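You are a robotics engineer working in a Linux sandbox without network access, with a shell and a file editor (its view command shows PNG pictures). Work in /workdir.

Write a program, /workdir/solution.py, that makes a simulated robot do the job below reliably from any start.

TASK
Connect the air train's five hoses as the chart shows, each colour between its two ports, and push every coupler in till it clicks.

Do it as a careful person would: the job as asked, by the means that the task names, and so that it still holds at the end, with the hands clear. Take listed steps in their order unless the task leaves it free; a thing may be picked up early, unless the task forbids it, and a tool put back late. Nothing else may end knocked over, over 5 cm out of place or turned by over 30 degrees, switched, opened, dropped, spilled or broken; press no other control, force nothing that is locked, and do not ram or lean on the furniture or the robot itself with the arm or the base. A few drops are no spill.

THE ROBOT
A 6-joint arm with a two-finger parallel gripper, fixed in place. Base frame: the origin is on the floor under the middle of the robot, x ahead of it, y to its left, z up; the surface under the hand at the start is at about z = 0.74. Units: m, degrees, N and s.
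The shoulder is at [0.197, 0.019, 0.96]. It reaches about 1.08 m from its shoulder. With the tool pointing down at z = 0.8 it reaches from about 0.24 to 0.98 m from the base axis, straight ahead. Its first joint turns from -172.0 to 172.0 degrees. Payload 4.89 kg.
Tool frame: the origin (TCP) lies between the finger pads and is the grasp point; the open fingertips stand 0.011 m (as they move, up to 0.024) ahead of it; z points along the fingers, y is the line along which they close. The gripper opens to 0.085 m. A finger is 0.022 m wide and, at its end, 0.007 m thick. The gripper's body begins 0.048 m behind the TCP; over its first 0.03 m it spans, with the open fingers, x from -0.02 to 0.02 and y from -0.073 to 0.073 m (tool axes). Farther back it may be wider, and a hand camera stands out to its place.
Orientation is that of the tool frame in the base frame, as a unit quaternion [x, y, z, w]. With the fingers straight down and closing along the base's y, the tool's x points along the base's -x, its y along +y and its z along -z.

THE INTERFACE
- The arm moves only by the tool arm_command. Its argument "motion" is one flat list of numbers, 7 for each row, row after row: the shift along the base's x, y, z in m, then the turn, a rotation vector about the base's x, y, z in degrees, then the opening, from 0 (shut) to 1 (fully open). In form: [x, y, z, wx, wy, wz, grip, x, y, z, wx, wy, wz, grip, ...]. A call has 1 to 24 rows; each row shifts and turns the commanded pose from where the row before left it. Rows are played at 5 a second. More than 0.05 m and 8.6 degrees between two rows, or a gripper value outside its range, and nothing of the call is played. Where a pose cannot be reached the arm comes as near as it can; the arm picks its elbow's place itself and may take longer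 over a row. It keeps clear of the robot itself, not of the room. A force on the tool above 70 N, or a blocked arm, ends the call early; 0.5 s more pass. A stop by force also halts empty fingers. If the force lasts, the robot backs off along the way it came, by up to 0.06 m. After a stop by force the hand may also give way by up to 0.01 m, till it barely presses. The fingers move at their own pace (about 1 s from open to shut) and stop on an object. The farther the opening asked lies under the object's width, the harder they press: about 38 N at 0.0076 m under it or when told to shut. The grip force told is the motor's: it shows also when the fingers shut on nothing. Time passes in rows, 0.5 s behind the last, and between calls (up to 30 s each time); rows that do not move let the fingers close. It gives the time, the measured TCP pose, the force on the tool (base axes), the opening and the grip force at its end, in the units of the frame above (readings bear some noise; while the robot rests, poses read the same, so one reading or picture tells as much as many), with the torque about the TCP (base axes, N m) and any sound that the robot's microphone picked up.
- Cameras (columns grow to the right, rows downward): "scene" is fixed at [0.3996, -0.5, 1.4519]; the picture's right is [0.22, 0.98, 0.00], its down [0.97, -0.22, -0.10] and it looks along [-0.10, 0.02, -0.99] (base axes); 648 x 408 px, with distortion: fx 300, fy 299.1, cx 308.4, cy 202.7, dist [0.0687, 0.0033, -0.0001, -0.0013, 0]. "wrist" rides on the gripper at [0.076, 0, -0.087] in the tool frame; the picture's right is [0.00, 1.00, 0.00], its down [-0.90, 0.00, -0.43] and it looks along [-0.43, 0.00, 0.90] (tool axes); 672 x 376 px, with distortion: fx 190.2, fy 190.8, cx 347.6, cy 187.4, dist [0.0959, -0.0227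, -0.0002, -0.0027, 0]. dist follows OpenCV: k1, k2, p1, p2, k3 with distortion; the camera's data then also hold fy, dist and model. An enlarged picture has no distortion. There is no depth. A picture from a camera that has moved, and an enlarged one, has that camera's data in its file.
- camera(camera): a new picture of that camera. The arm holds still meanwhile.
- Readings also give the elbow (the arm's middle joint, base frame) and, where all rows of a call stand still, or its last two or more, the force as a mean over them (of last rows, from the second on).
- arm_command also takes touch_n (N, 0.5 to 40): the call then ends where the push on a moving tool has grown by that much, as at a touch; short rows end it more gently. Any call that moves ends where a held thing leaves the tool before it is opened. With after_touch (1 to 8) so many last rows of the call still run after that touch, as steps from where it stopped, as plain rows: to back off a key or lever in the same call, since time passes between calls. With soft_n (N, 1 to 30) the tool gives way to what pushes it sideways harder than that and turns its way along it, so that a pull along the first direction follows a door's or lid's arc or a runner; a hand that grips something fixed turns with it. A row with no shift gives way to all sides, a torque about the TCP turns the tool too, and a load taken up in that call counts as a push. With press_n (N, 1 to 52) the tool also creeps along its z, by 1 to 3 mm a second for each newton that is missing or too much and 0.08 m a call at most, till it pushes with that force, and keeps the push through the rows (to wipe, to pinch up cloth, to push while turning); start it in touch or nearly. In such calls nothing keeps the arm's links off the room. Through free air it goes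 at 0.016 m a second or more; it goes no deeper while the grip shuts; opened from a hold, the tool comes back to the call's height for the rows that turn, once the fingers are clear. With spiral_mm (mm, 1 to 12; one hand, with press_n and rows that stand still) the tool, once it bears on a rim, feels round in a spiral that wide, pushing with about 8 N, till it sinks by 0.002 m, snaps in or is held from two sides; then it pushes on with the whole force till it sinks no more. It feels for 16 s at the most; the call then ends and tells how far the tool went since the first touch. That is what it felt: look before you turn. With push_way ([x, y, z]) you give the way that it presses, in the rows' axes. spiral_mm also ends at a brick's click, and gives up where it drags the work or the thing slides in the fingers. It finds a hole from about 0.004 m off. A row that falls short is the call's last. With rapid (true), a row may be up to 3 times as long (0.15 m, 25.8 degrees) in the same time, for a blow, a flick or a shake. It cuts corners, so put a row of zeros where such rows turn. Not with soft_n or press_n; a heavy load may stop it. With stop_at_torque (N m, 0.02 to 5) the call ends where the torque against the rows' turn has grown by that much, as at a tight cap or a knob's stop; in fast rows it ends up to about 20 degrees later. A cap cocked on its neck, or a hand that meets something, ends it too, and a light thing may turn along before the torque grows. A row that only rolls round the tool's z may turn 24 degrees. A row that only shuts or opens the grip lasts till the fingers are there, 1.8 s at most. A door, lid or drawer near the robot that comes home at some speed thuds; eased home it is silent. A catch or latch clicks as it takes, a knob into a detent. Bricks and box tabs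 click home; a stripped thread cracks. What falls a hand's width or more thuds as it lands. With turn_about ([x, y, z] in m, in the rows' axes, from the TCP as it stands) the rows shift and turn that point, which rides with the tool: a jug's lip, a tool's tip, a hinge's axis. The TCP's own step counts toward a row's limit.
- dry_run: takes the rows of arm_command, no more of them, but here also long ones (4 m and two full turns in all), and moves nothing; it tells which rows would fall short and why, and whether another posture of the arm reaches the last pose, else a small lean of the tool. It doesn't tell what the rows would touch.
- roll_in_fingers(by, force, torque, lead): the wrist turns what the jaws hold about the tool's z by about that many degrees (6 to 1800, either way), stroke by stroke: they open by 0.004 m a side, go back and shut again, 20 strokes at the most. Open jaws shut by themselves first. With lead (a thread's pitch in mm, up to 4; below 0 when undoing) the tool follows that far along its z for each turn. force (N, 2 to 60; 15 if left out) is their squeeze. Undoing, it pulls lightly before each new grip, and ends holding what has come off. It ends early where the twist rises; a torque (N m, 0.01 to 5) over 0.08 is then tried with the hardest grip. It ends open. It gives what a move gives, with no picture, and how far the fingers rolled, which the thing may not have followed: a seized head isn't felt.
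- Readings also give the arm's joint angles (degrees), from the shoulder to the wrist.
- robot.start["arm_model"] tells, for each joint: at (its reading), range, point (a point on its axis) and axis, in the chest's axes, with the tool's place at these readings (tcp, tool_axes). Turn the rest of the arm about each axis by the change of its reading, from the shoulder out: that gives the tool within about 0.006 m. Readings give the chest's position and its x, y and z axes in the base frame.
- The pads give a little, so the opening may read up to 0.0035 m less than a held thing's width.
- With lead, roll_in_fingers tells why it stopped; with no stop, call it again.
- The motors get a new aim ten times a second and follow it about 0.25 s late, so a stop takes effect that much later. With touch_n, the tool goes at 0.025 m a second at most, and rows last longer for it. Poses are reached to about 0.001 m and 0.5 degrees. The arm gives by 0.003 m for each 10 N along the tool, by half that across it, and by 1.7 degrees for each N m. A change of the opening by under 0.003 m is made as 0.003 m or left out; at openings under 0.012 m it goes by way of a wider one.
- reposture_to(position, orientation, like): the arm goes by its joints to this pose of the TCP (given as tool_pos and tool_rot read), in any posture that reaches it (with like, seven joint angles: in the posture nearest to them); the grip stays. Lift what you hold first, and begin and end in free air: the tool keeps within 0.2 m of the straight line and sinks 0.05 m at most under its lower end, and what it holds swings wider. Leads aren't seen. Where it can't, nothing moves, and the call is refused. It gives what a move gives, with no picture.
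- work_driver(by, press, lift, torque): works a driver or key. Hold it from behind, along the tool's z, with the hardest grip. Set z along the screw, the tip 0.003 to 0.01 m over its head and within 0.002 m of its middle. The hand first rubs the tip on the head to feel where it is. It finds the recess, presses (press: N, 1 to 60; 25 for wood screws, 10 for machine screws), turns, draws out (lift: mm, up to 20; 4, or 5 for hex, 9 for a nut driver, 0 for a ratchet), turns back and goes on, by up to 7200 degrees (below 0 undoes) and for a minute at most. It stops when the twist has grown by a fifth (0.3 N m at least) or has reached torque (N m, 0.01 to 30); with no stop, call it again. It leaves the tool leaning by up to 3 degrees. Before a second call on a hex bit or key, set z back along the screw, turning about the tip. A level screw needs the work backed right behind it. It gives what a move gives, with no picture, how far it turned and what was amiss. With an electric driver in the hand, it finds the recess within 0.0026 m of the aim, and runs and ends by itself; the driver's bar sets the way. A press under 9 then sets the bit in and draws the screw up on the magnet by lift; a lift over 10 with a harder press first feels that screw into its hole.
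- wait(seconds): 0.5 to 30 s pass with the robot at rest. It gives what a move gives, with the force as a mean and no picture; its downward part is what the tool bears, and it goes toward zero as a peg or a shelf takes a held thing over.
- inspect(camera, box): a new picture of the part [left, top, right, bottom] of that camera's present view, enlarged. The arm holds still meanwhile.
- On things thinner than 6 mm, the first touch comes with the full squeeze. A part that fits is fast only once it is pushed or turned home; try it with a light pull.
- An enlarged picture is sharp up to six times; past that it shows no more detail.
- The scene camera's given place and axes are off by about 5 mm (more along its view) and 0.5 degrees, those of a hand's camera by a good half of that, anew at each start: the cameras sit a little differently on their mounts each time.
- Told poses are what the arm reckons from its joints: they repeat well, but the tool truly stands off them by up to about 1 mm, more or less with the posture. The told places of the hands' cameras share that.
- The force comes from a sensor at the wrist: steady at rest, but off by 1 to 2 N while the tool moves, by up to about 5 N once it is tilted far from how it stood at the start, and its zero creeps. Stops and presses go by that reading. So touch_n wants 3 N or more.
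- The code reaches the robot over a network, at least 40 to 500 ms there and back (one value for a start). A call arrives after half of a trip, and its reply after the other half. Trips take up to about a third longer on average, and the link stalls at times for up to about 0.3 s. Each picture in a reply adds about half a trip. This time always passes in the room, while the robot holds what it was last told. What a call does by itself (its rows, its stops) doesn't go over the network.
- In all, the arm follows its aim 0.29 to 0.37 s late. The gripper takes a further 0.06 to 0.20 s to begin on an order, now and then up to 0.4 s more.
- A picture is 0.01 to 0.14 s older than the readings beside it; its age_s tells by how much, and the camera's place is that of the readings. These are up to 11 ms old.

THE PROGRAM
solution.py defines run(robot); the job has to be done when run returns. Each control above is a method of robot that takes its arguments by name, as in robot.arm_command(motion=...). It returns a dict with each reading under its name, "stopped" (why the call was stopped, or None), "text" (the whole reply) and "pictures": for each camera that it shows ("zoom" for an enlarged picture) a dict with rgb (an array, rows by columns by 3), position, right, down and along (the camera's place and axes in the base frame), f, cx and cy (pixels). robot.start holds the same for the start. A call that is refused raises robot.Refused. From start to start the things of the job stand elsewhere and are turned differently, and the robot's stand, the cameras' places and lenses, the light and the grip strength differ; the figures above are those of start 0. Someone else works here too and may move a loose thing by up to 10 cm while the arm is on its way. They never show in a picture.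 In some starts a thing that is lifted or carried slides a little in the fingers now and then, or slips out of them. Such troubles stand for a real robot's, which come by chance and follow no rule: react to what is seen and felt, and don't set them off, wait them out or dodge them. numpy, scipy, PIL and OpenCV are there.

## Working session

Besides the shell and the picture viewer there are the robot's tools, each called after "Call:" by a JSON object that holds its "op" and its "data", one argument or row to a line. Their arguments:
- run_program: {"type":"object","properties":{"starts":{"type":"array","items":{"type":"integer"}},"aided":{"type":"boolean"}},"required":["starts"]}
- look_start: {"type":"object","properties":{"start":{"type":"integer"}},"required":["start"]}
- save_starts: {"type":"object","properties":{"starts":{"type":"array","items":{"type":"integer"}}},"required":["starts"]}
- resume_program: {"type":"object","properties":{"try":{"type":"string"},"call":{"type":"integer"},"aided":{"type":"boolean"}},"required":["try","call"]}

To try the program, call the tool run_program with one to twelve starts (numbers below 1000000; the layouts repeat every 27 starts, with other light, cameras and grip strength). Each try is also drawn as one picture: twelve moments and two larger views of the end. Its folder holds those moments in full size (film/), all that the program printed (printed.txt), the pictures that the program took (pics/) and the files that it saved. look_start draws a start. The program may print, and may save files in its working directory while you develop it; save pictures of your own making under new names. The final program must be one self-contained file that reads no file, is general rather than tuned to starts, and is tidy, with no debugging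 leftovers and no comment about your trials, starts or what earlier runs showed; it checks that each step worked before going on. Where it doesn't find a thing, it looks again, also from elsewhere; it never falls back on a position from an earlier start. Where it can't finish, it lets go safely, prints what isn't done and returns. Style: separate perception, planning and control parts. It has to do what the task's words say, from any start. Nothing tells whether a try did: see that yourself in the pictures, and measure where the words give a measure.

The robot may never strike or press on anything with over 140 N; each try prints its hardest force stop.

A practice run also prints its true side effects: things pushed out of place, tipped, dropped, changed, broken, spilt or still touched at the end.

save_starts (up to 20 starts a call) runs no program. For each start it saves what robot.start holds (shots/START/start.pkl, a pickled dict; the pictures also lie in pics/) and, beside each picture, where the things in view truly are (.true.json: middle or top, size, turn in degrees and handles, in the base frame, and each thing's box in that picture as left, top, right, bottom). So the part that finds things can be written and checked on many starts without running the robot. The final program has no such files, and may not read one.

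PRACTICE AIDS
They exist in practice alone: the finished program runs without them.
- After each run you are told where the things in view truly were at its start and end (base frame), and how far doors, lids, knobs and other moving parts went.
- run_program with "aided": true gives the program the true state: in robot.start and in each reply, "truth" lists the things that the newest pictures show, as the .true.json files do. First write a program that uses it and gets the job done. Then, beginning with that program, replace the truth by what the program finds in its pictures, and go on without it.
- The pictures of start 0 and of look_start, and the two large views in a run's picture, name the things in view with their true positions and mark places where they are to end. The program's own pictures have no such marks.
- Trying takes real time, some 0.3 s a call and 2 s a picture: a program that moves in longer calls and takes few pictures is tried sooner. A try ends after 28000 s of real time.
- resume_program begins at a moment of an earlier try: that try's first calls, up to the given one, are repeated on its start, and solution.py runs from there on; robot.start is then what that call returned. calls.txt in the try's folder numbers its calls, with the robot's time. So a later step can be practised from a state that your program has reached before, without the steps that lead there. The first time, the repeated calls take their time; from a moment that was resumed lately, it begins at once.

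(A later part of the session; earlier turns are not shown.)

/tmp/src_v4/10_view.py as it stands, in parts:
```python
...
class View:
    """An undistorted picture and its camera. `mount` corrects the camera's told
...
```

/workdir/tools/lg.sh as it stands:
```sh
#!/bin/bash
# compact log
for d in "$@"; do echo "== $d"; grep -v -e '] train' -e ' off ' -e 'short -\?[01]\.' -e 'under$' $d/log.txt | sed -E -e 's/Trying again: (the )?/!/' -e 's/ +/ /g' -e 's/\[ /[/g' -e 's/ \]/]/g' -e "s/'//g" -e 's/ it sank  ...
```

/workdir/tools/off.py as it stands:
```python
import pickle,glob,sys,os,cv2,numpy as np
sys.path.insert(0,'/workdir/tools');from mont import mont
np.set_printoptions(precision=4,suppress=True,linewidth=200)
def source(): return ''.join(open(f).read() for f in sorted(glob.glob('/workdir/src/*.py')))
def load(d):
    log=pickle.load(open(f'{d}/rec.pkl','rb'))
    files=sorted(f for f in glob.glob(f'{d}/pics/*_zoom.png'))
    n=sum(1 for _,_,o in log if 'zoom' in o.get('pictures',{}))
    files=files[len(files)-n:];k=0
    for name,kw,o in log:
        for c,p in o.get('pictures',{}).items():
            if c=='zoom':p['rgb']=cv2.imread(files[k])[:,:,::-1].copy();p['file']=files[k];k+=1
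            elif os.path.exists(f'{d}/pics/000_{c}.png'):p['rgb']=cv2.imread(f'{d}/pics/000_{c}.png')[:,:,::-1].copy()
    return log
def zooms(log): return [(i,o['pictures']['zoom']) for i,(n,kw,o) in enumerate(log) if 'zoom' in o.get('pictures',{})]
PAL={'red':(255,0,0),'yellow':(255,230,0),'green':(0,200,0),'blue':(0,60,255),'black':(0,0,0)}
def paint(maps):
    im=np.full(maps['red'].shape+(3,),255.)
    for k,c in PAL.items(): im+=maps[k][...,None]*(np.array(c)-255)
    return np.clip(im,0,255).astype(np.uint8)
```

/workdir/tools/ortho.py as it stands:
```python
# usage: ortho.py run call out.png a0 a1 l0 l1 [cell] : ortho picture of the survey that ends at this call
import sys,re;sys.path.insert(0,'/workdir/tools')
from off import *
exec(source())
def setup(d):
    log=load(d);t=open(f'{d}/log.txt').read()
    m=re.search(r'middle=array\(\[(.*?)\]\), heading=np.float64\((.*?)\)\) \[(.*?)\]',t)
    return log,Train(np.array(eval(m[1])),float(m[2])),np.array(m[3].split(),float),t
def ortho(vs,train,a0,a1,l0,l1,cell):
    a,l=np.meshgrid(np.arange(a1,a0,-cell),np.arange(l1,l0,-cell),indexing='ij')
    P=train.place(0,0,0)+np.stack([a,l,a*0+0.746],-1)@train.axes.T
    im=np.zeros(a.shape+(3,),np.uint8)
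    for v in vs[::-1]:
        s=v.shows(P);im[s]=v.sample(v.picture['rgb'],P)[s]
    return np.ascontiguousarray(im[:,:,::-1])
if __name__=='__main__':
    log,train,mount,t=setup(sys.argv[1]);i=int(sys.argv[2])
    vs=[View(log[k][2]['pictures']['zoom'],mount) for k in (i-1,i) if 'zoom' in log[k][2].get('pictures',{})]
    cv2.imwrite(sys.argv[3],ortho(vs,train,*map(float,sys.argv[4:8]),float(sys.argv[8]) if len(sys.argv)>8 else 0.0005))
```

Call:
{"op": "run_program", "data": {
  "starts": [47,30,41,28,37,34,50,51]
}}

```text
start 47: the program ran to its end; ended at 807 s after 288 calls; force stops 0; side effects: none; picture: runs/025_start47/film.png
truly, at the start (base frame, m): red hose middle [0.533, -0.367, 0.746]; red coupler middle [0.477, -0.519, 0.747], turned -13.0 degrees; red coupler middle [0.553, -0.527, 0.747], turned -1.0 degrees; blue hose middle [0.186, -0.622, 0.744]; blue coupler middle [0.269, -0.481, 0.747], turned -40.0 degrees; blue coupler middle [0.284, -0.505, 0.747], turned 155.0 degrees; green hose middle [0.574, -0.32, 0.748]; green coupler middle [0.457, -0.43, 0.747], turned 131.0 degrees; green coupler middle [0.515, -0.458, 0.748], turned 145.0 degrees; yellow hose middle [0.255, -0.545, 0.749]; yellow coupler middle [0.382, -0.466, 0.748], turned -15.0 degrees; yellow coupler middle [0.406, -0.49, 0.748], turned -86.0 degrees; black hose middle [0.589, -0.256, 0.747]; black coupler middle [0.427, -0.28, 0.747], turned 107.0 degrees; black coupler middle [0.449, -0.328, 0.748], turned -16.0 degrees
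truly, at the end (base frame, m): red hose middle [0.412, -0.491, 0.764]; red coupler middle [0.429, -0.664, 0.782], turned 44.0 degrees; red coupler middle [0.582, -0.512, 0.782], turned -140.0 degrees; blue hose middle [0.458, -0.473, 0.769]; blue coupler middle [0.684, -0.41, 0.782], turned 46.0 degrees; blue coupler middle [0.396, -0.698, 0.782], turned -129.0 degrees; green hose middle [0.421, -0.521, 0.767]; green coupler middle [0.65, -0.444, 0.782], turned -135.0 degrees; green coupler middle [0.345, -0.749, 0.782], turned -138.0 degrees; yellow hose middle [0.314, -0.583, 0.761]; yellow coupler middle [0.311, -0.783, 0.782], turned -133.0 degrees; yellow coupler middle [0.514, -0.58, 0.782], turned -126.0 degrees; black hose middle [0.529, -0.393, 0.762]; black coupler middle [0.48, -0.613, 0.782], turned -138.0 degrees; black coupler middle [0.752, -0.342, 0.782], turned -120.0 degrees
[288] All five hoses are connected and clicked home.
[288] cpu 33.6

start 30: the program ran to its end; ended at 708 s after 256 calls; force stops 0; side effects: none; picture: runs/025_start30/film.png
truly, at the start (base frame, m): red hose middle [0.572, -0.315, 0.744]; red coupler middle [0.451, -0.403, 0.747], turned 140.0 degrees; red coupler middle [0.47, -0.441, 0.747], turned -88.0 degrees; blue hose middle [0.176, -0.38, 0.737]; blue coupler middle [0.325, -0.326, 0.748], turned 96.0 degrees; blue coupler middle [0.334, -0.367, 0.747], turned 102.0 degrees; green hose middle [0.744, -0.268, 0.744]; green coupler middle [0.604, -0.329, 0.747], turned 110.0 degrees; green coupler middle [0.618, -0.368, 0.747], turned -72.0 degrees; yellow hose middle [0.27, -0.423, 0.745]; yellow coupler middle [0.393, -0.326, 0.747], turned 123.0 degrees; yellow coupler middle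 [0.416, -0.361, 0.747], turned -64.0 degrees; black hose middle [0.505, -0.112, 0.744]; black coupler middle [0.383, -0.215, 0.747], turned 138.0 degrees; black coupler middle [0.414, -0.243, 0.747], turned -43.0 degrees
truly, at the end (base frame, m): red hose middle [0.391, -0.425, 0.761]; red coupler middle [0.429, -0.594, 0.782], turned 45.0 degrees; red coupler middle [0.582, -0.441, 0.782], turned -132.0 degrees; blue hose middle [0.46, -0.404, 0.76]; blue coupler middle [0.683, -0.339, 0.782], turned 49.0 degrees; blue coupler middle [0.396, -0.627, 0.782], turned 49.0 degrees; green hose middle [0.421, -0.452, 0.771]; green coupler middle [0.345, -0.678, 0.782], turned -132.0 degrees; green coupler middle [0.65, -0.373, 0.782], turned 46.0 degrees; yellow hose middle [0.313, -0.509, 0.76]; yellow coupler middle [0.514, -0.509, 0.782], turned 45.0 degrees; yellow coupler middle [0.311, -0.712, 0.782], turned -165.0 degrees; black hose middle [0.531, -0.322, 0.761]; black coupler middle [0.48, -0.543, 0.782], turned -118.0 degrees; black coupler middle [0.752, -0.271, 0.782], turned -133.0 degrees
[256] All five hoses are connected and clicked home.
[256] cpu 31.2

start 41: the program ran to its end; ended at 901 s after 298 calls; force stops 0; side effects: none; picture: runs/025_start41/film.png
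truly, at the start (base frame, m): red hose middle [0.629, -0.25, 0.746]; red coupler middle [0.577, -0.401, 0.747], turned -12.0 degrees; red coupler middle [0.613, -0.407, 0.747], turned -7.0 degrees; blue hose middle [0.407, -0.418, 0.744]; blue coupler middle [0.442, -0.262, 0.747], turned -21.0 degrees; blue coupler middle [0.481, -0.277, 0.747], turned 160.0 degrees; green hose middle [0.863, -0.172, 0.745]; green coupler middle [0.757, -0.288, 0.748], turned 111.0 degrees; green coupler middle [0.768, -0.3, 0.747], turned -43.0 degrees; yellow hose middle [0.466, -0.596, 0.744]; yellow coupler middle [0.535, -0.456, 0.747], turned -53.0 degrees; yellow coupler middle [0.573, -0.475, 0.747], turned 157.0 degrees; black hose middle [0.716, -0.224, 0.745]; black coupler middle [0.558, -0.266, 0.748], turned -21.0 degrees; black coupler middle [0.591, -0.318, 0.753], turned -170.0 degrees
truly, at the end (base frame, m): red hose middle [0.504, -0.379, 0.761]; red coupler middle [0.536, -0.558, 0.782], turned -136.0 degrees; red coupler middle [0.688, -0.406, 0.782], turned -137.0 degrees; blue hose middle [0.566, -0.368, 0.761]; blue coupler middle [0.79, -0.304, 0.782], turned 50.0 degrees; blue coupler middle [0.502, -0.592, 0.782], turned 49.0 degrees; green hose middle [0.529, -0.415, 0.762]; green coupler middle [0.451, -0.643, 0.782], turned -132.0 degrees; green coupler middle [0.756, -0.338, 0.782], turned -135.0 degrees; yellow hose middle [0.424, -0.474, 0.758]; yellow coupler middle [0.62, -0.473, 0.782], turned -157.0 degrees; yellow coupler middle [0.417, -0.677, 0.782], turned -139.0 degrees; black hose middle [0.637, -0.286, 0.762]; black coupler middle [0.587, -0.507, 0.782], turned 44.0 degrees; black coupler middle [0.858, -0.236, 0.782], turned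 -133.0 degrees
[298] All five hoses are connected and clicked home.
[298] cpu 32.5

start 28: the program ran to its end; ended at 995 s after 392 calls; force stops 0; side effects: none; picture: runs/025_start28/film.png
truly, at the start (base frame, m): red hose middle [0.604, -0.12, 0.744]; red coupler middle [0.551, -0.27, 0.747], turned 177.0 degrees; red coupler middle [0.592, -0.279, 0.747], turned -15.0 degrees; blue hose middle [0.286, -0.584, 0.744]; blue coupler middle [0.323, -0.428, 0.747], turned -21.0 degrees; blue coupler middle [0.362, -0.443, 0.747], turned 160.0 degrees; green hose middle [0.708, -0.249, 0.744]; green coupler middle [0.634, -0.39, 0.747], turned 160.0 degrees; green coupler middle [0.673, -0.404, 0.747], turned -21.0 degrees; yellow hose middle [0.305, -0.776, 0.744]; yellow coupler middle [0.366, -0.632, 0.747], turned 159.0 degrees; yellow coupler middle [0.404, -0.65, 0.747], turned 160.0 degrees; black hose middle [0.619, -0.254, 0.748]; black coupler middle [0.467, -0.289, 0.747], turned 109.0 degrees; black coupler middle [0.48, -0.329, 0.747], turned 110.0 degrees
truly, at the end (base frame, m): red hose middle [0.435, -0.447, 0.761]; red coupler middle [0.465, -0.629, 0.782], turned -132.0 degrees; red coupler middle [0.618, -0.476, 0.782], turned -138.0 degrees; blue hose middle [0.493, -0.438, 0.77]; blue coupler middle [0.719, -0.375, 0.782], turned 47.0 degrees; blue coupler middle [0.431, -0.663, 0.782], turned 42.0 degrees; green hose middle [0.458, -0.486, 0.766]; green coupler middle [0.38, -0.714, 0.782], turned -123.0 degrees; green coupler middle [0.685, -0.409, 0.782], turned 42.0 degrees; yellow hose middle [0.352, -0.541, 0.759]; yellow coupler middle [0.55, -0.544, 0.782], turned 49.0 degrees; yellow coupler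 middle [0.346, -0.748, 0.782], turned -150.0 degrees; black hose middle [0.563, -0.355, 0.76]; black coupler middle [0.516, -0.578, 0.782], turned -128.0 degrees; black coupler middle [0.787, -0.307, 0.782], turned -132.0 degrees
[392] All five hoses are connected and clicked home.
[392] cpu 38.7

start 37: the program ran to its end; ended at 867 s after 303 calls; force stops 0; side effects: none; picture: runs/025_start37/film.png
truly, at the start (base frame, m): red hose middle [0.734, -0.161, 0.744]; red coupler middle [0.601, -0.248, 0.748], turned 140.0 degrees; red coupler middle [0.629, -0.28, 0.747], turned 134.0 degrees; blue hose middle [0.293, -0.395, 0.743]; blue coupler middle [0.431, -0.314, 0.747], turned 113.0 degrees; blue coupler middle [0.447, -0.353, 0.747], turned 113.0 degrees; green hose middle [0.678, -0.363, 0.744]; green coupler middle [0.542, -0.445, 0.747], turned 129.0 degrees; green coupler middle [0.568, -0.478, 0.747], turned -52.0 degrees; yellow hose middle [0.325, -0.6, 0.744]; yellow coupler middle [0.437, -0.487, 0.747], turned -55.0 degrees; yellow coupler middle [0.463, -0.521, 0.747], turned 129.0 degrees; black hose middle [0.562, -0.243, 0.744]; black coupler middle [0.554, -0.332, 0.747], turned 101.0 degrees; black coupler middle [0.562, -0.373, 0.747], turned -80.0 degrees
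truly, at the end (base frame, m): red hose middle [0.47, -0.413, 0.76]; red coupler middle [0.5, -0.594, 0.782], turned -101.0 degrees; red coupler middle [0.653, -0.441, 0.782], turned -133.0 degrees; blue hose middle [0.53, -0.404, 0.759]; blue coupler middle [0.754, -0.339, 0.782], turned 51.0 degrees; blue coupler middle [0.466, -0.627, 0.782], turned 50.0 degrees; green hose middle [0.493, -0.451, 0.763]; green coupler middle [0.416, -0.678, 0.782], turned -11.0 degrees; green coupler middle [0.72, -0.373, 0.782], turned 38.0 degrees; yellow hose middle [0.384, -0.512, 0.76]; yellow coupler middle [0.585, -0.509, 0.782], turned 48.0 degrees; yellow coupler middle [0.381, -0.712, 0.782], turned -136.0 degrees; black hose middle [0.595, -0.345, 0.769]; black coupler middle [0.551, -0.543, 0.782], turned -146.0 degrees; black coupler middle [0.823, -0.271, 0.782], turned -138.0 degrees
[303] All five hoses are connected and clicked home.
[303] cpu 38.5

start 34: the program ran to its end; ended at 890 s after 311 calls; force stops 0; side effects: none; picture: runs/025_start34/film.png
truly, at the start (base frame, m): red hose middle [0.529, -0.319, 0.744]; red coupler middle [0.432, -0.444, 0.747], turned 150.0 degrees; red coupler middle [0.468, -0.466, 0.747], turned -28.0 degrees; blue hose middle [0.224, -0.656, 0.744]; blue coupler middle [0.284, -0.508, 0.747], turned -30.0 degrees; blue coupler middle [0.32, -0.529, 0.747], turned 151.0 degrees; green hose middle [0.665, -0.413, 0.744]; green coupler middle [0.52, -0.478, 0.747], turned 122.0 degrees; green coupler middle [0.542, -0.514, 0.747], turned -58.0 degrees; yellow hose middle [0.378, -0.771, 0.778]; yellow coupler middle [0.408, -0.625, 0.747], turned 158.0 degrees; yellow coupler middle [0.447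, -0.64, 0.747], turned 161.0 degrees; black hose middle [0.58, -0.237, 0.746]; black coupler middle [0.436, -0.314, 0.747], turned 119.0 degrees; black coupler middle [0.493, -0.376, 0.748], turned 12.0 degrees
truly, at the end (base frame, m): red hose middle [0.435, -0.519, 0.76]; red coupler middle [0.465, -0.7, 0.782], turned -136.0 degrees; red coupler middle [0.617, -0.547, 0.782], turned -134.0 degrees; blue hose middle [0.494, -0.508, 0.769]; blue coupler middle [0.719, -0.445, 0.782], turned -142.0 degrees; blue coupler middle [0.431, -0.734, 0.782], turned -133.0 degrees; green hose middle [0.457, -0.558, 0.764]; green coupler middle [0.38, -0.784, 0.782], turned -129.0 degrees; green coupler middle [0.685, -0.479, 0.782], turned -133.0 degrees; yellow hose middle [0.344, -0.618, 0.764]; yellow coupler middle [0.549, -0.615, 0.782], turned 48.0 degrees; yellow coupler middle [0.346, -0.818, 0.782], turned -136.0 degrees; black hose middle [0.567, -0.428, 0.759]; black coupler middle [0.516, -0.648, 0.782], turned -108.0 degrees; black coupler middle [0.787, -0.378, 0.782], turned -134.0 degrees
[311] All five hoses are connected and clicked home.
[311] cpu 30.0

start 50: the program ran to its end; ended at 739 s after 245 calls; force stops 0; side effects: none; picture: runs/025_start50/film.png
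truly, at the start (base frame, m): red hose middle [0.561, -0.293, 0.745]; red coupler middle [0.444, -0.403, 0.747], turned -42.0 degrees; red coupler middle [0.473, -0.423, 0.747], turned -42.0 degrees; blue hose middle [0.219, -0.666, 0.744]; blue coupler middle [0.303, -0.53, 0.747], turned -40.0 degrees; blue coupler middle [0.335, -0.557, 0.747], turned 141.0 degrees; green hose middle [0.788, -0.309, 0.744]; green coupler middle [0.652, -0.392, 0.747], turned 130.0 degrees; green coupler middle [0.678, -0.425, 0.747], turned -51.0 degrees; yellow hose middle [0.421, -0.641, 0.744]; yellow coupler middle [0.538, -0.532, 0.747], turned -57.0 degrees; yellow coupler middle [0.562, -0.566, 0.747], turned 127.0 degrees; black hose middle [0.612, -0.221, 0.744]; black coupler middle [0.471, -0.296, 0.747], turned 126.0 degrees; black coupler middle [0.514, -0.352, 0.747], turned -45.0 degrees
truly, at the end (base frame, m): red hose middle [0.471, -0.484, 0.758]; red coupler middle [0.5, -0.664, 0.782], turned 44.0 degrees; red coupler middle [0.653, -0.512, 0.782], turned -134.0 degrees; blue hose middle [0.529, -0.474, 0.765]; blue coupler middle [0.755, -0.41, 0.782], turned 47.0 degrees; blue coupler middle [0.466, -0.698, 0.782], turned -138.0 degrees; green hose middle [0.494, -0.522, 0.762]; green coupler middle [0.416, -0.749, 0.782], turned -108.0 degrees; green coupler middle [0.721, -0.444, 0.782], turned -133.0 degrees; yellow hose middle [0.385, -0.581, 0.762]; yellow coupler middle [0.585, -0.58, 0.782], turned 45.0 degrees; yellow coupler middle [0.381, -0.783, 0.782], turned -137.0 degrees; black hose middle [0.6, -0.394, 0.765]; black coupler middle [0.551, -0.613, 0.782], turned -133.0 degrees; black coupler middle [0.823, -0.342, 0.782], turned -133.0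 degrees
[245] All five hoses are connected and clicked home.
[245] cpu 34.7

start 51: the program ran to its end; ended at 753 s after 273 calls; force stops 0; side effects: none; picture: runs/025_start51/film.png
truly, at the start (base frame, m): red hose middle [0.565, -0.262, 0.744]; red coupler middle [0.506, -0.41, 0.747], turned -31.0 degrees; red coupler middle [0.547, -0.42, 0.747], turned -67.0 degrees; blue hose middle [0.223, -0.68, 0.744]; blue coupler middle [0.241, -0.522, 0.747], turned -15.0 degrees; blue coupler middle [0.282, -0.532, 0.747], turned 166.0 degrees; green hose middle [0.748, -0.351, 0.744]; green coupler middle [0.614, -0.437, 0.747], turned 131.0 degrees; green coupler middle [0.641, -0.469, 0.747], turned -50.0 degrees; yellow hose middle [0.264, -0.843, 0.744]; yellow coupler middle [0.361, -0.717, 0.747], turned -47.0 degrees; yellow coupler middle [0.391, -0.747, 0.747], turned 136.0 degrees; black hose middle [0.539, -0.405, 0.746]; black coupler middle [0.388, -0.451, 0.747], turned 119.0 degrees; black coupler middle [0.405, -0.489, 0.747], turned 147.0 degrees
truly, at the end (base frame, m): red hose middle [0.401, -0.552, 0.762]; red coupler middle [0.429, -0.735, 0.782], turned 48.0 degrees; red coupler middle [0.582, -0.582, 0.782], turned 76.0 degrees; blue hose middle [0.459, -0.544, 0.764]; blue coupler middle [0.684, -0.481, 0.782], turned 78.0 degrees; blue coupler middle [0.396, -0.769, 0.782], turned -138.0 degrees; green hose middle [0.423, -0.592, 0.764]; green coupler middle [0.345, -0.82, 0.782], turned 37.0 degrees; green coupler middle [0.65, -0.515, 0.782], turned -132.0 degrees; yellow hose middle [0.314, -0.654, 0.758]; yellow coupler middle [0.514, -0.65, 0.782], turned 52.0 degrees; yellow coupler middle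 [0.311, -0.854, 0.782], turned -139.0 degrees; black hose middle [0.527, -0.459, 0.762]; black coupler middle [0.481, -0.683, 0.782], turned 41.0 degrees; black coupler middle [0.751, -0.413, 0.782], turned -149.0 degrees
[273] All five hoses are connected and clicked home.
[273] cpu 30.7
```

```bash
cd /workdir; cp -r src /tmp/src_v5; cat > tools/lg2.sh <<'E'
#!/bin/bash
# only the rounds that weren't plain
/workdir/tools/lg.sh "$@" | grep -v -E '^\[[0-9]+\] [a-z ]+ \[[^]]*\] -?[0-9]+ [0-9.]+ [a-z]+ \| direct [0-9.]+( \| under [a-z ]+)?( \| aim \[[^]]*\] [0-9.]+)? \| h [-0-9. ]+ \| OK( \| All five.*)?$' | grep -v '^$' | sed -E 's/ \| short [-0-9.]+ \| spread [-0-9.]+/+/g; s/ \| All five.*//; s/; the commanded pose is now the measured one//' | cut -c1-260
E
chmod +x tools/lg2.sh; tools/lg2.sh runs/025_start*
```

```text
== runs/025_start28
[53] yellow oil trap in [-0.07 -0.23] 112 0.98 rrbbggyy | rake [-0.05 -0.26]
[62] yellow oil trap in [-0.13 -0.23] 127 0.99 rrbbggyy | tight 0.87+ | aim [-0.24 -0.28] 0.06 | h -2. 15.9 0.92 | OK
[139] blue flowmeter in [-0.24 -0.12] 112 0.94 rrbb | hose 61 [-0.12 -0.33] | tow [-0.15 -0.5 0.77]
[155] blue flowmeter in [-0.19 -0.26] 90 0.87 rrbb | hose 61 [-0.14 -0.49] | tow [-0.15 -0.5 0.77]
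[171] blue drier out [-0.17 -0.25] 97 0.77 rrbb | hose 61 [-0.19 -0.51] | tow [-0.19 -0.5 0.77]
[187] blue flowmeter in [-0.19 -0.25] 82 0.83 rrbb | tight 0.81+++ | aim [-0.24 -0.04] 0.05 | h 5.6 11.9 0.73 | !blue coupler didnt go into flowmeter in.
[224] red pump out [-0.17 0.18] -60 0.81 rrbb | hose 53 [-0.33 0.41] | tow [-0.22 0.5 0.77]
[239] red pump out [-0.13 0.23] -83 0.94 rrbb | hose 61 [-0.24 0.46] | tow [-0.22 0.5 0.77]
[255] red pump out [-0.13 0.25] -83 0.92 rrbb | hose 61 [-0.22 0.49] | tow [-0.22 0.5 0.77]
[307] blue drier out [-0.24 -0.03] -68 0.88 bb | hose 33 [-0.33 0.12] | tow [-0.22 0.30 0.77]
[342] blue drier out [-0.22 -0.00] -68 0.95 b | draw to [-0.27 0.01] -80 | hose 3 [-0.23 0.02]
[355] blue drier out [-0.28 0.01] -90 0.97 b | direct 0.77 | h -4.1 12.4 0.67 | OK | port oil trap in -2.0 0.93
== runs/025_start30
[35] blue drier out [-0.15 0.02] -38 0.93 rrbggyykk | tight 0.81 | h -2.2 12.8 0.69 | OK
[90] yellow oil trap in [-0.18 -0.00] 75 0.87 rrggyy | draw to [-0.24 0.01] 90 | hose 5 [-0.20 -0.04]
[177] green cylinder in [-0.07 0.16] -113 0.91 gg | rake [-0.04 0.18]
[186] green cylinder in [-0.13 0.16] -128 0.95 gg | tight 0.82 | under black | aim [-0.28 -0.01] 0.55 | h -4.3 12.6 0.67 | OK
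[206] green flowmeter out [-0.27 -0.04] 75 0.95 g | draw to [-0.19 -0.06] 57 | hose 5 [-0.28 -0.09]
[219] green flowmeter out [-0.19 -0.06] 60 0.95 g | direct 0.8 | h -3.3 22.2 0.55 | OK | port cylinder out -2.1 0.92 | port oil trap in -2.0 0.92
== runs/025_start34
[35] black gas counter in [-0.18 0.10] 60 0.88 rrbbggyyk | tight 0.83++ | h -2.1 19.2 0.74 | OK
[133] red drier in [-0.2 0.01] -68 0.95 rrbb | tight 0.84++ | aim [-0.28 0.10] 0.07 | h -2.9 12.7 0.64 | OK
[179] blue drier out [-0.23 -0.14] 105 0.78 b | hose 61 [-0.20 -0.39] | tow [-0.20 -0.5 0.77]
[195] blue drier out [-0.21 -0.23] 105 0.87 bb | draw to [-0.15 -0.23] 93 | hose 7 [-0.20 -0.29]
[228] blue drier out [-0.25 -0.04] -83 0.96 b | draw to [-0.20 -0.06] -74 | hose 5 [-0.25 -0.00]
[241] blue drier out [-0.20 -0.06] -75 0.97 b
[243] anew blue flowmeter in | aim [-0.18 -0.01] 0.9 | h -6.4 12.0 0.64 | OK
[262] blue drier out [-0.19 -0.00] -68 0.96 b | draw to [-0.22 -0.04] -77 | hose 3 [-0.20 0.02]
== runs/025_start37
[52] yellow oil trap in [-0.13 -0.14] 82 0.86 rrggyykk | draw to [-0.18 -0.14] 94 | hose 3 [-0.13 -0.16]
[158] red pump out [-0.23 0.09] 67 0.99 rkk | tight 0.87 | h -1.8 10.1 0.72 | OK
[175] black oil trap out [-0.12 0.04] -128 0.65 kk | hose 61 [-0.31 0.16] | tow [-0.22 0.34 0.77]
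[191] black oil trap out [-0.14 0.17] -165 0.93 kk | tight 0.87+ | aim [-0.23 0.16] 0.04 | h -0.9 12.5 0.79 | OK
[218] black gas counter in [-0.19 0.02] 30 0.93 k | draw to [-0.27 0.01] 51 | hose 12 [-0.22 -0.03]
[231] black gas counter in [-0.25 0.00] 37 0.95 k
[233] anew black oil trap out | aim [-0.18 0.13] 0.0 | h -5.6 11.8 0.81 | OK
[252] black gas counter in [-0.14 0.00] 7 0.76 k | draw to [-0.09 -0.00] -5 | hose 33 [-0.17 -0.14]
[267] black gas counter in [-0.09 -0.01] -8 0.91 k | direct 0.86 | under yellow | h -2.3 12.4 0.78 | OK | port oil trap in -2.0 0.92
== runs/025_start41
[51] green cylinder in [-0.04 0.19] -82 0.93 rrbbggkk | rake [-0.03 0.22] | short 4.0
[60] green cylinder in [-0.11 0.20] -105 0.95 rrbbggkk | hose 52 [-0.01 0.46] | tow [-0.15 0.5 0.77]
[77] green flowmeter out [-0.06 0.23] -75 0.95 rrbbggkk | draw to [-0.13 0.20] -90 | hose 3 [-0.06 0.26]
[90] green cylinder in [-0.08 0.25] -52 0.97 rrbbggkk | tight 0.83++ | aim [-0.10 -0.12] 0.13 | h -3.2 16.0 0.67 | OK
[139] black gas counter in [-0.14 0.04] -105 0.93 rrbbkk | draw to [-0.23 0.09] -129 | hose 16 [-0.11 0.14]
[226] red drier in [-0.07 -0.00] -22 0.94 rr | tight 0.81+++ | under blue black green | aim [-0.28 0.10] 0.07 | h -2.4 12.6 0.7 | OK
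[262] red pump out [-0.27 0.10] 90 0.98 r | direct 0.83 | h -2.6 12.9 0.69 | OK | port cylinder out -2.5 0.92 | port oil trap in -2.1 0.92
== runs/025_start47
[52] blue flowmeter in [-0.25 -0.14] 97 0.94 rrbggkk | hose 61 [-0.17 -0.39] | tow [-0.17 -0.5 0.77]
[131] black oil trap out [-0.03 0.33] 7 0.68 rrbbk | !no black coupler lies where one seemed to.
[144] anew black gas counter in | aim [-0.13 0.11] 0.13 | h -4.8 12.7 0.78 | OK
[201] red drier in [-0.22 -0.12] -90 0.98 rbb | draw to [-0.27 -0.12] -102 | hose 3 [-0.22 -0.08]
[251] blue drier out [-0.20 -0.00] -68 0.98 b | direct 0.81 | h -1.7 13.0 0.68 | OK | port cylinder out -2.0 0.93
== runs/025_start50
[111] blue flowmeter in [-0.16 -0.03] 53 0.96 byykk | draw to [-0.11 -0.06] 41 | hose 15 [-0.21 -0.11]
[126] blue flowmeter in [-0.12 -0.06] 45 0.92 byykk | direct 0.74 | rise stopped 0.06 stopped in row 4: the held thing left the tool | !blue coupler slipped out.
[210] black gas counter in [-0.19 0.13] 60 0.93 k | direct 0.84 | under yellow | h -0.7 10.4 0.77 | OK | port cylinder out -2.0 0.91 | port oil trap in -2.1 0.93
== runs/025_start51
[51] green cylinder in [-0.09 0.19] -98 0.92 rrbbggkk | tight 0.81+ | aim [-0.18 -0.05] 0.09 | h -0.3 13.4 0.7 | OK
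[93] black gas counter in [-0.2 0.00] -113 0.92 rrbbkk | draw to [-0.16 0.05] -107 | hose 3 [-0.18 0.03]
[176] red pump out [-0.15 0.15] -60 0.98 rr | direct 0.83 | under black | aim [-0.18 -0.16] 0.37 | hoist stopped [-0.15 0.15 0.91] stopped in row 17: the force on the tool changed by as much as was asked; the commanded pose now lies on the rows line, as far al
[189] red pump out [-0.15 0.15] -68 0.98 rr | direct 0.83 | under black | aim [-0.18 -0.16] 0.37 | hoist stopped [-0.15 0.15 0.92] stopped in row 18: the force on the tool changed by as much as was asked; the commanded pose now lies on the rows line, as far al
[202] red drier in [-0.19 0.13] -75 0.92 rr | draw to [-0.26 0.12] -90 | hose 7 [-0.20 0.18]
```

```bash
cd /workdir; python3 - <<'E'
import sys;sys.path.insert(0,'/workdir/tools')
from ortho import *
ims=[]
for d in sorted(glob.glob('runs/025_start*'))+['runs/017_start0','runs/017_start2','runs/017_start9','runs/017_start21']:
    f=sorted(glob.glob(d+'/pics/*_zoom.png'))
    log,train,mount,t=setup(d)
    best=None
    z=[p for i,p in zooms(log) if i<12]
    v=View(z[-6] if len(z)>=6 else z[0],mount)
    ims.append(cv2.resize(v.picture['rgb'][:,:,::-1],(530,297)))
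cv2.imwrite('/tmp/o.png',np.vstack([np.hstack(ims[k:k+3]) for k in range(0,12,3)]))
E
```

```text
(no output)
```

View /tmp/o.png

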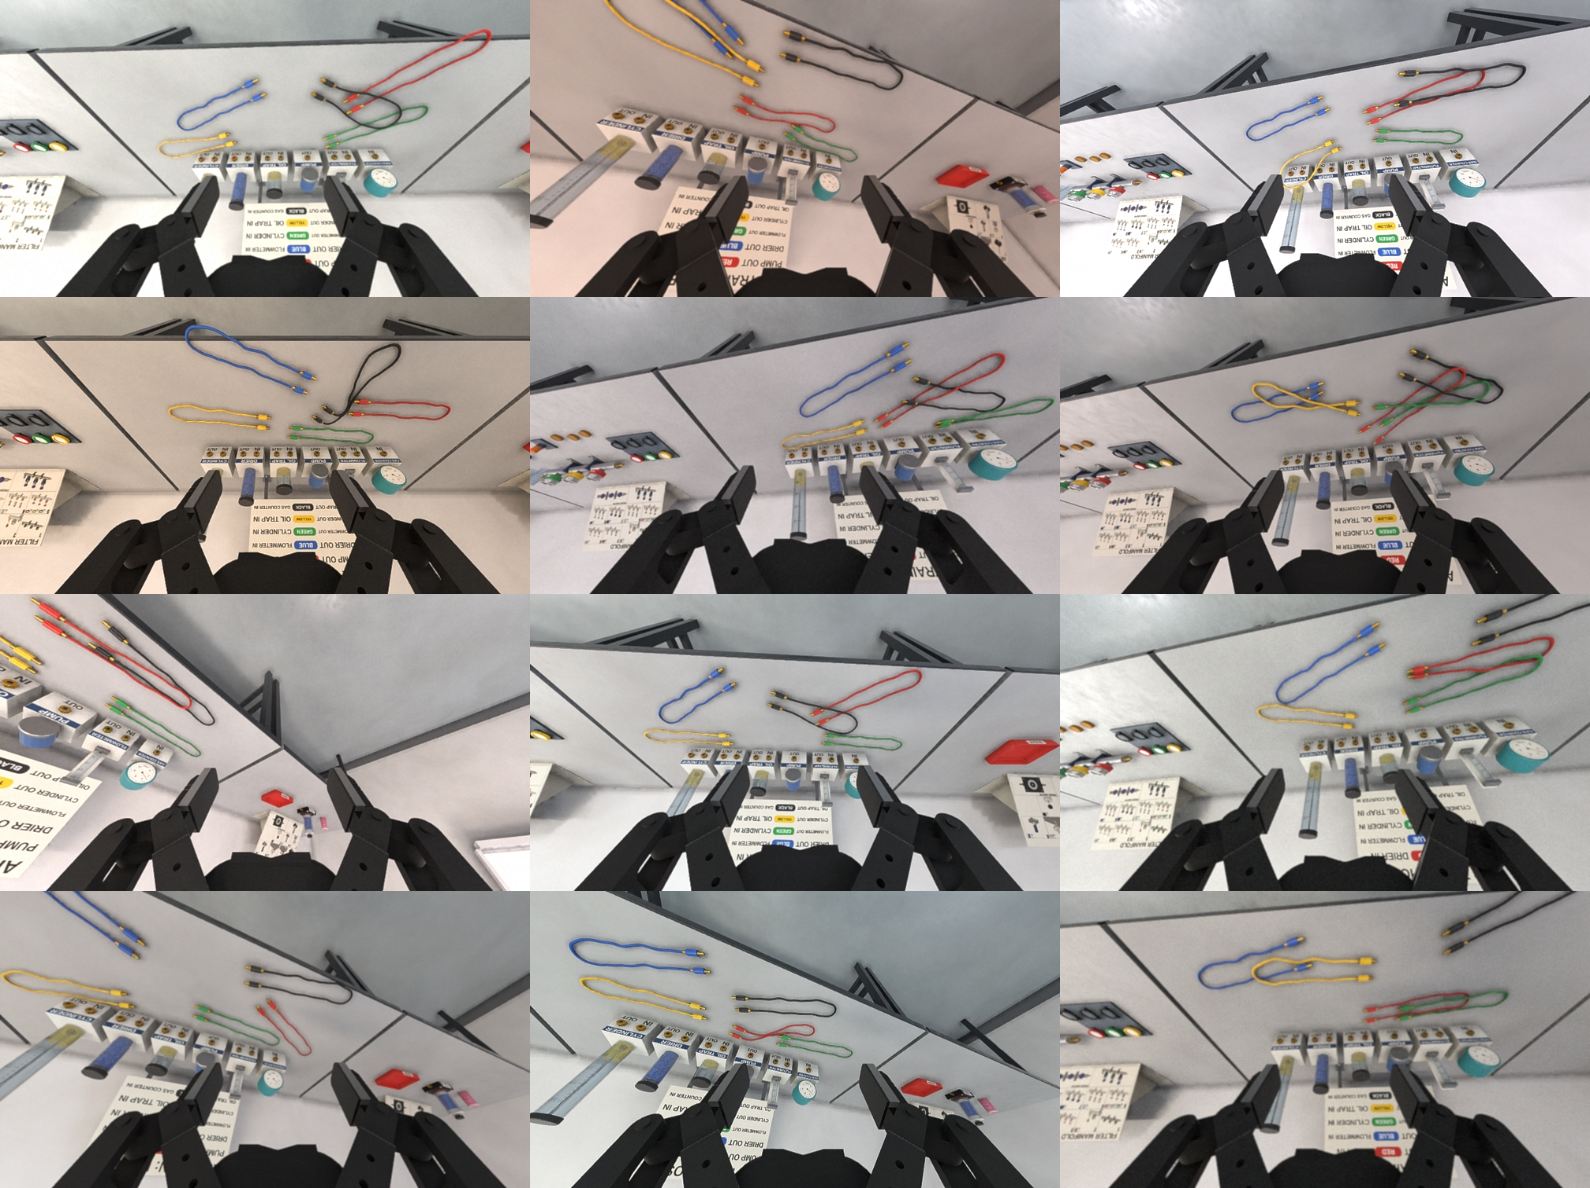

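```bash
cd /workdir; python3 tools/seq.py runs/025_start47 /tmp/a.png 3 100 205; python3 tools/seq.py runs/025_start37 /tmp/b.png 3 170 270;  python3 tools/seq.py runs/025_start51 /tmp/c.png 3 170 205; python3 -c "
import cv2,numpy as np
cv2.imwrite('/tmp/o.png',np.vstack([cv2.imread(f'/tmp/{k}.png') for k in 'abc']))"; tools/lg.sh runs/025_start47 | sed -n 7,12p | cut -c1-200; grep hoist runs/025_start51/log.txt | cut -c1-40,220-
```

```text
[88] green cylinder in [-0.17 -0.01] -38 0.9 rrbbgkk | direct 0.83 | h -2.8 12.8 0.71 | OK
[105] black gas counter in [-0.14 -0.05] -113 0.95 rrbbkk | direct 0.83 | under green | aim [-0.28 0.03] 0.07 | h -0.8 20.1 0.75 | OK
[131] black oil trap out [-0.03 0.33] 7 0.68 rrbbk | !no black coupler lies where one seemed to.
[144] anew black gas counter in | aim [-0.13 0.11] 0.13 | h -4.8 12.7 0.78 | OK
[164] black oil trap out [-0.15 0.11] -53 0.92 rrbbk | direct 0.84 | h -2.3 12.6 0.78 | OK
[180] red pump out [-0.04 -0.01] -23 0.97 rrbb | direct 0.82 | under black | aim [-0.18 -0.16] 0.45 | h -1.8 13.1 0.68 | OK
[182]    hoist stopped [-0.1555  0.1567 
[195]    hoist stopped [-0.1557  0.1564 
```

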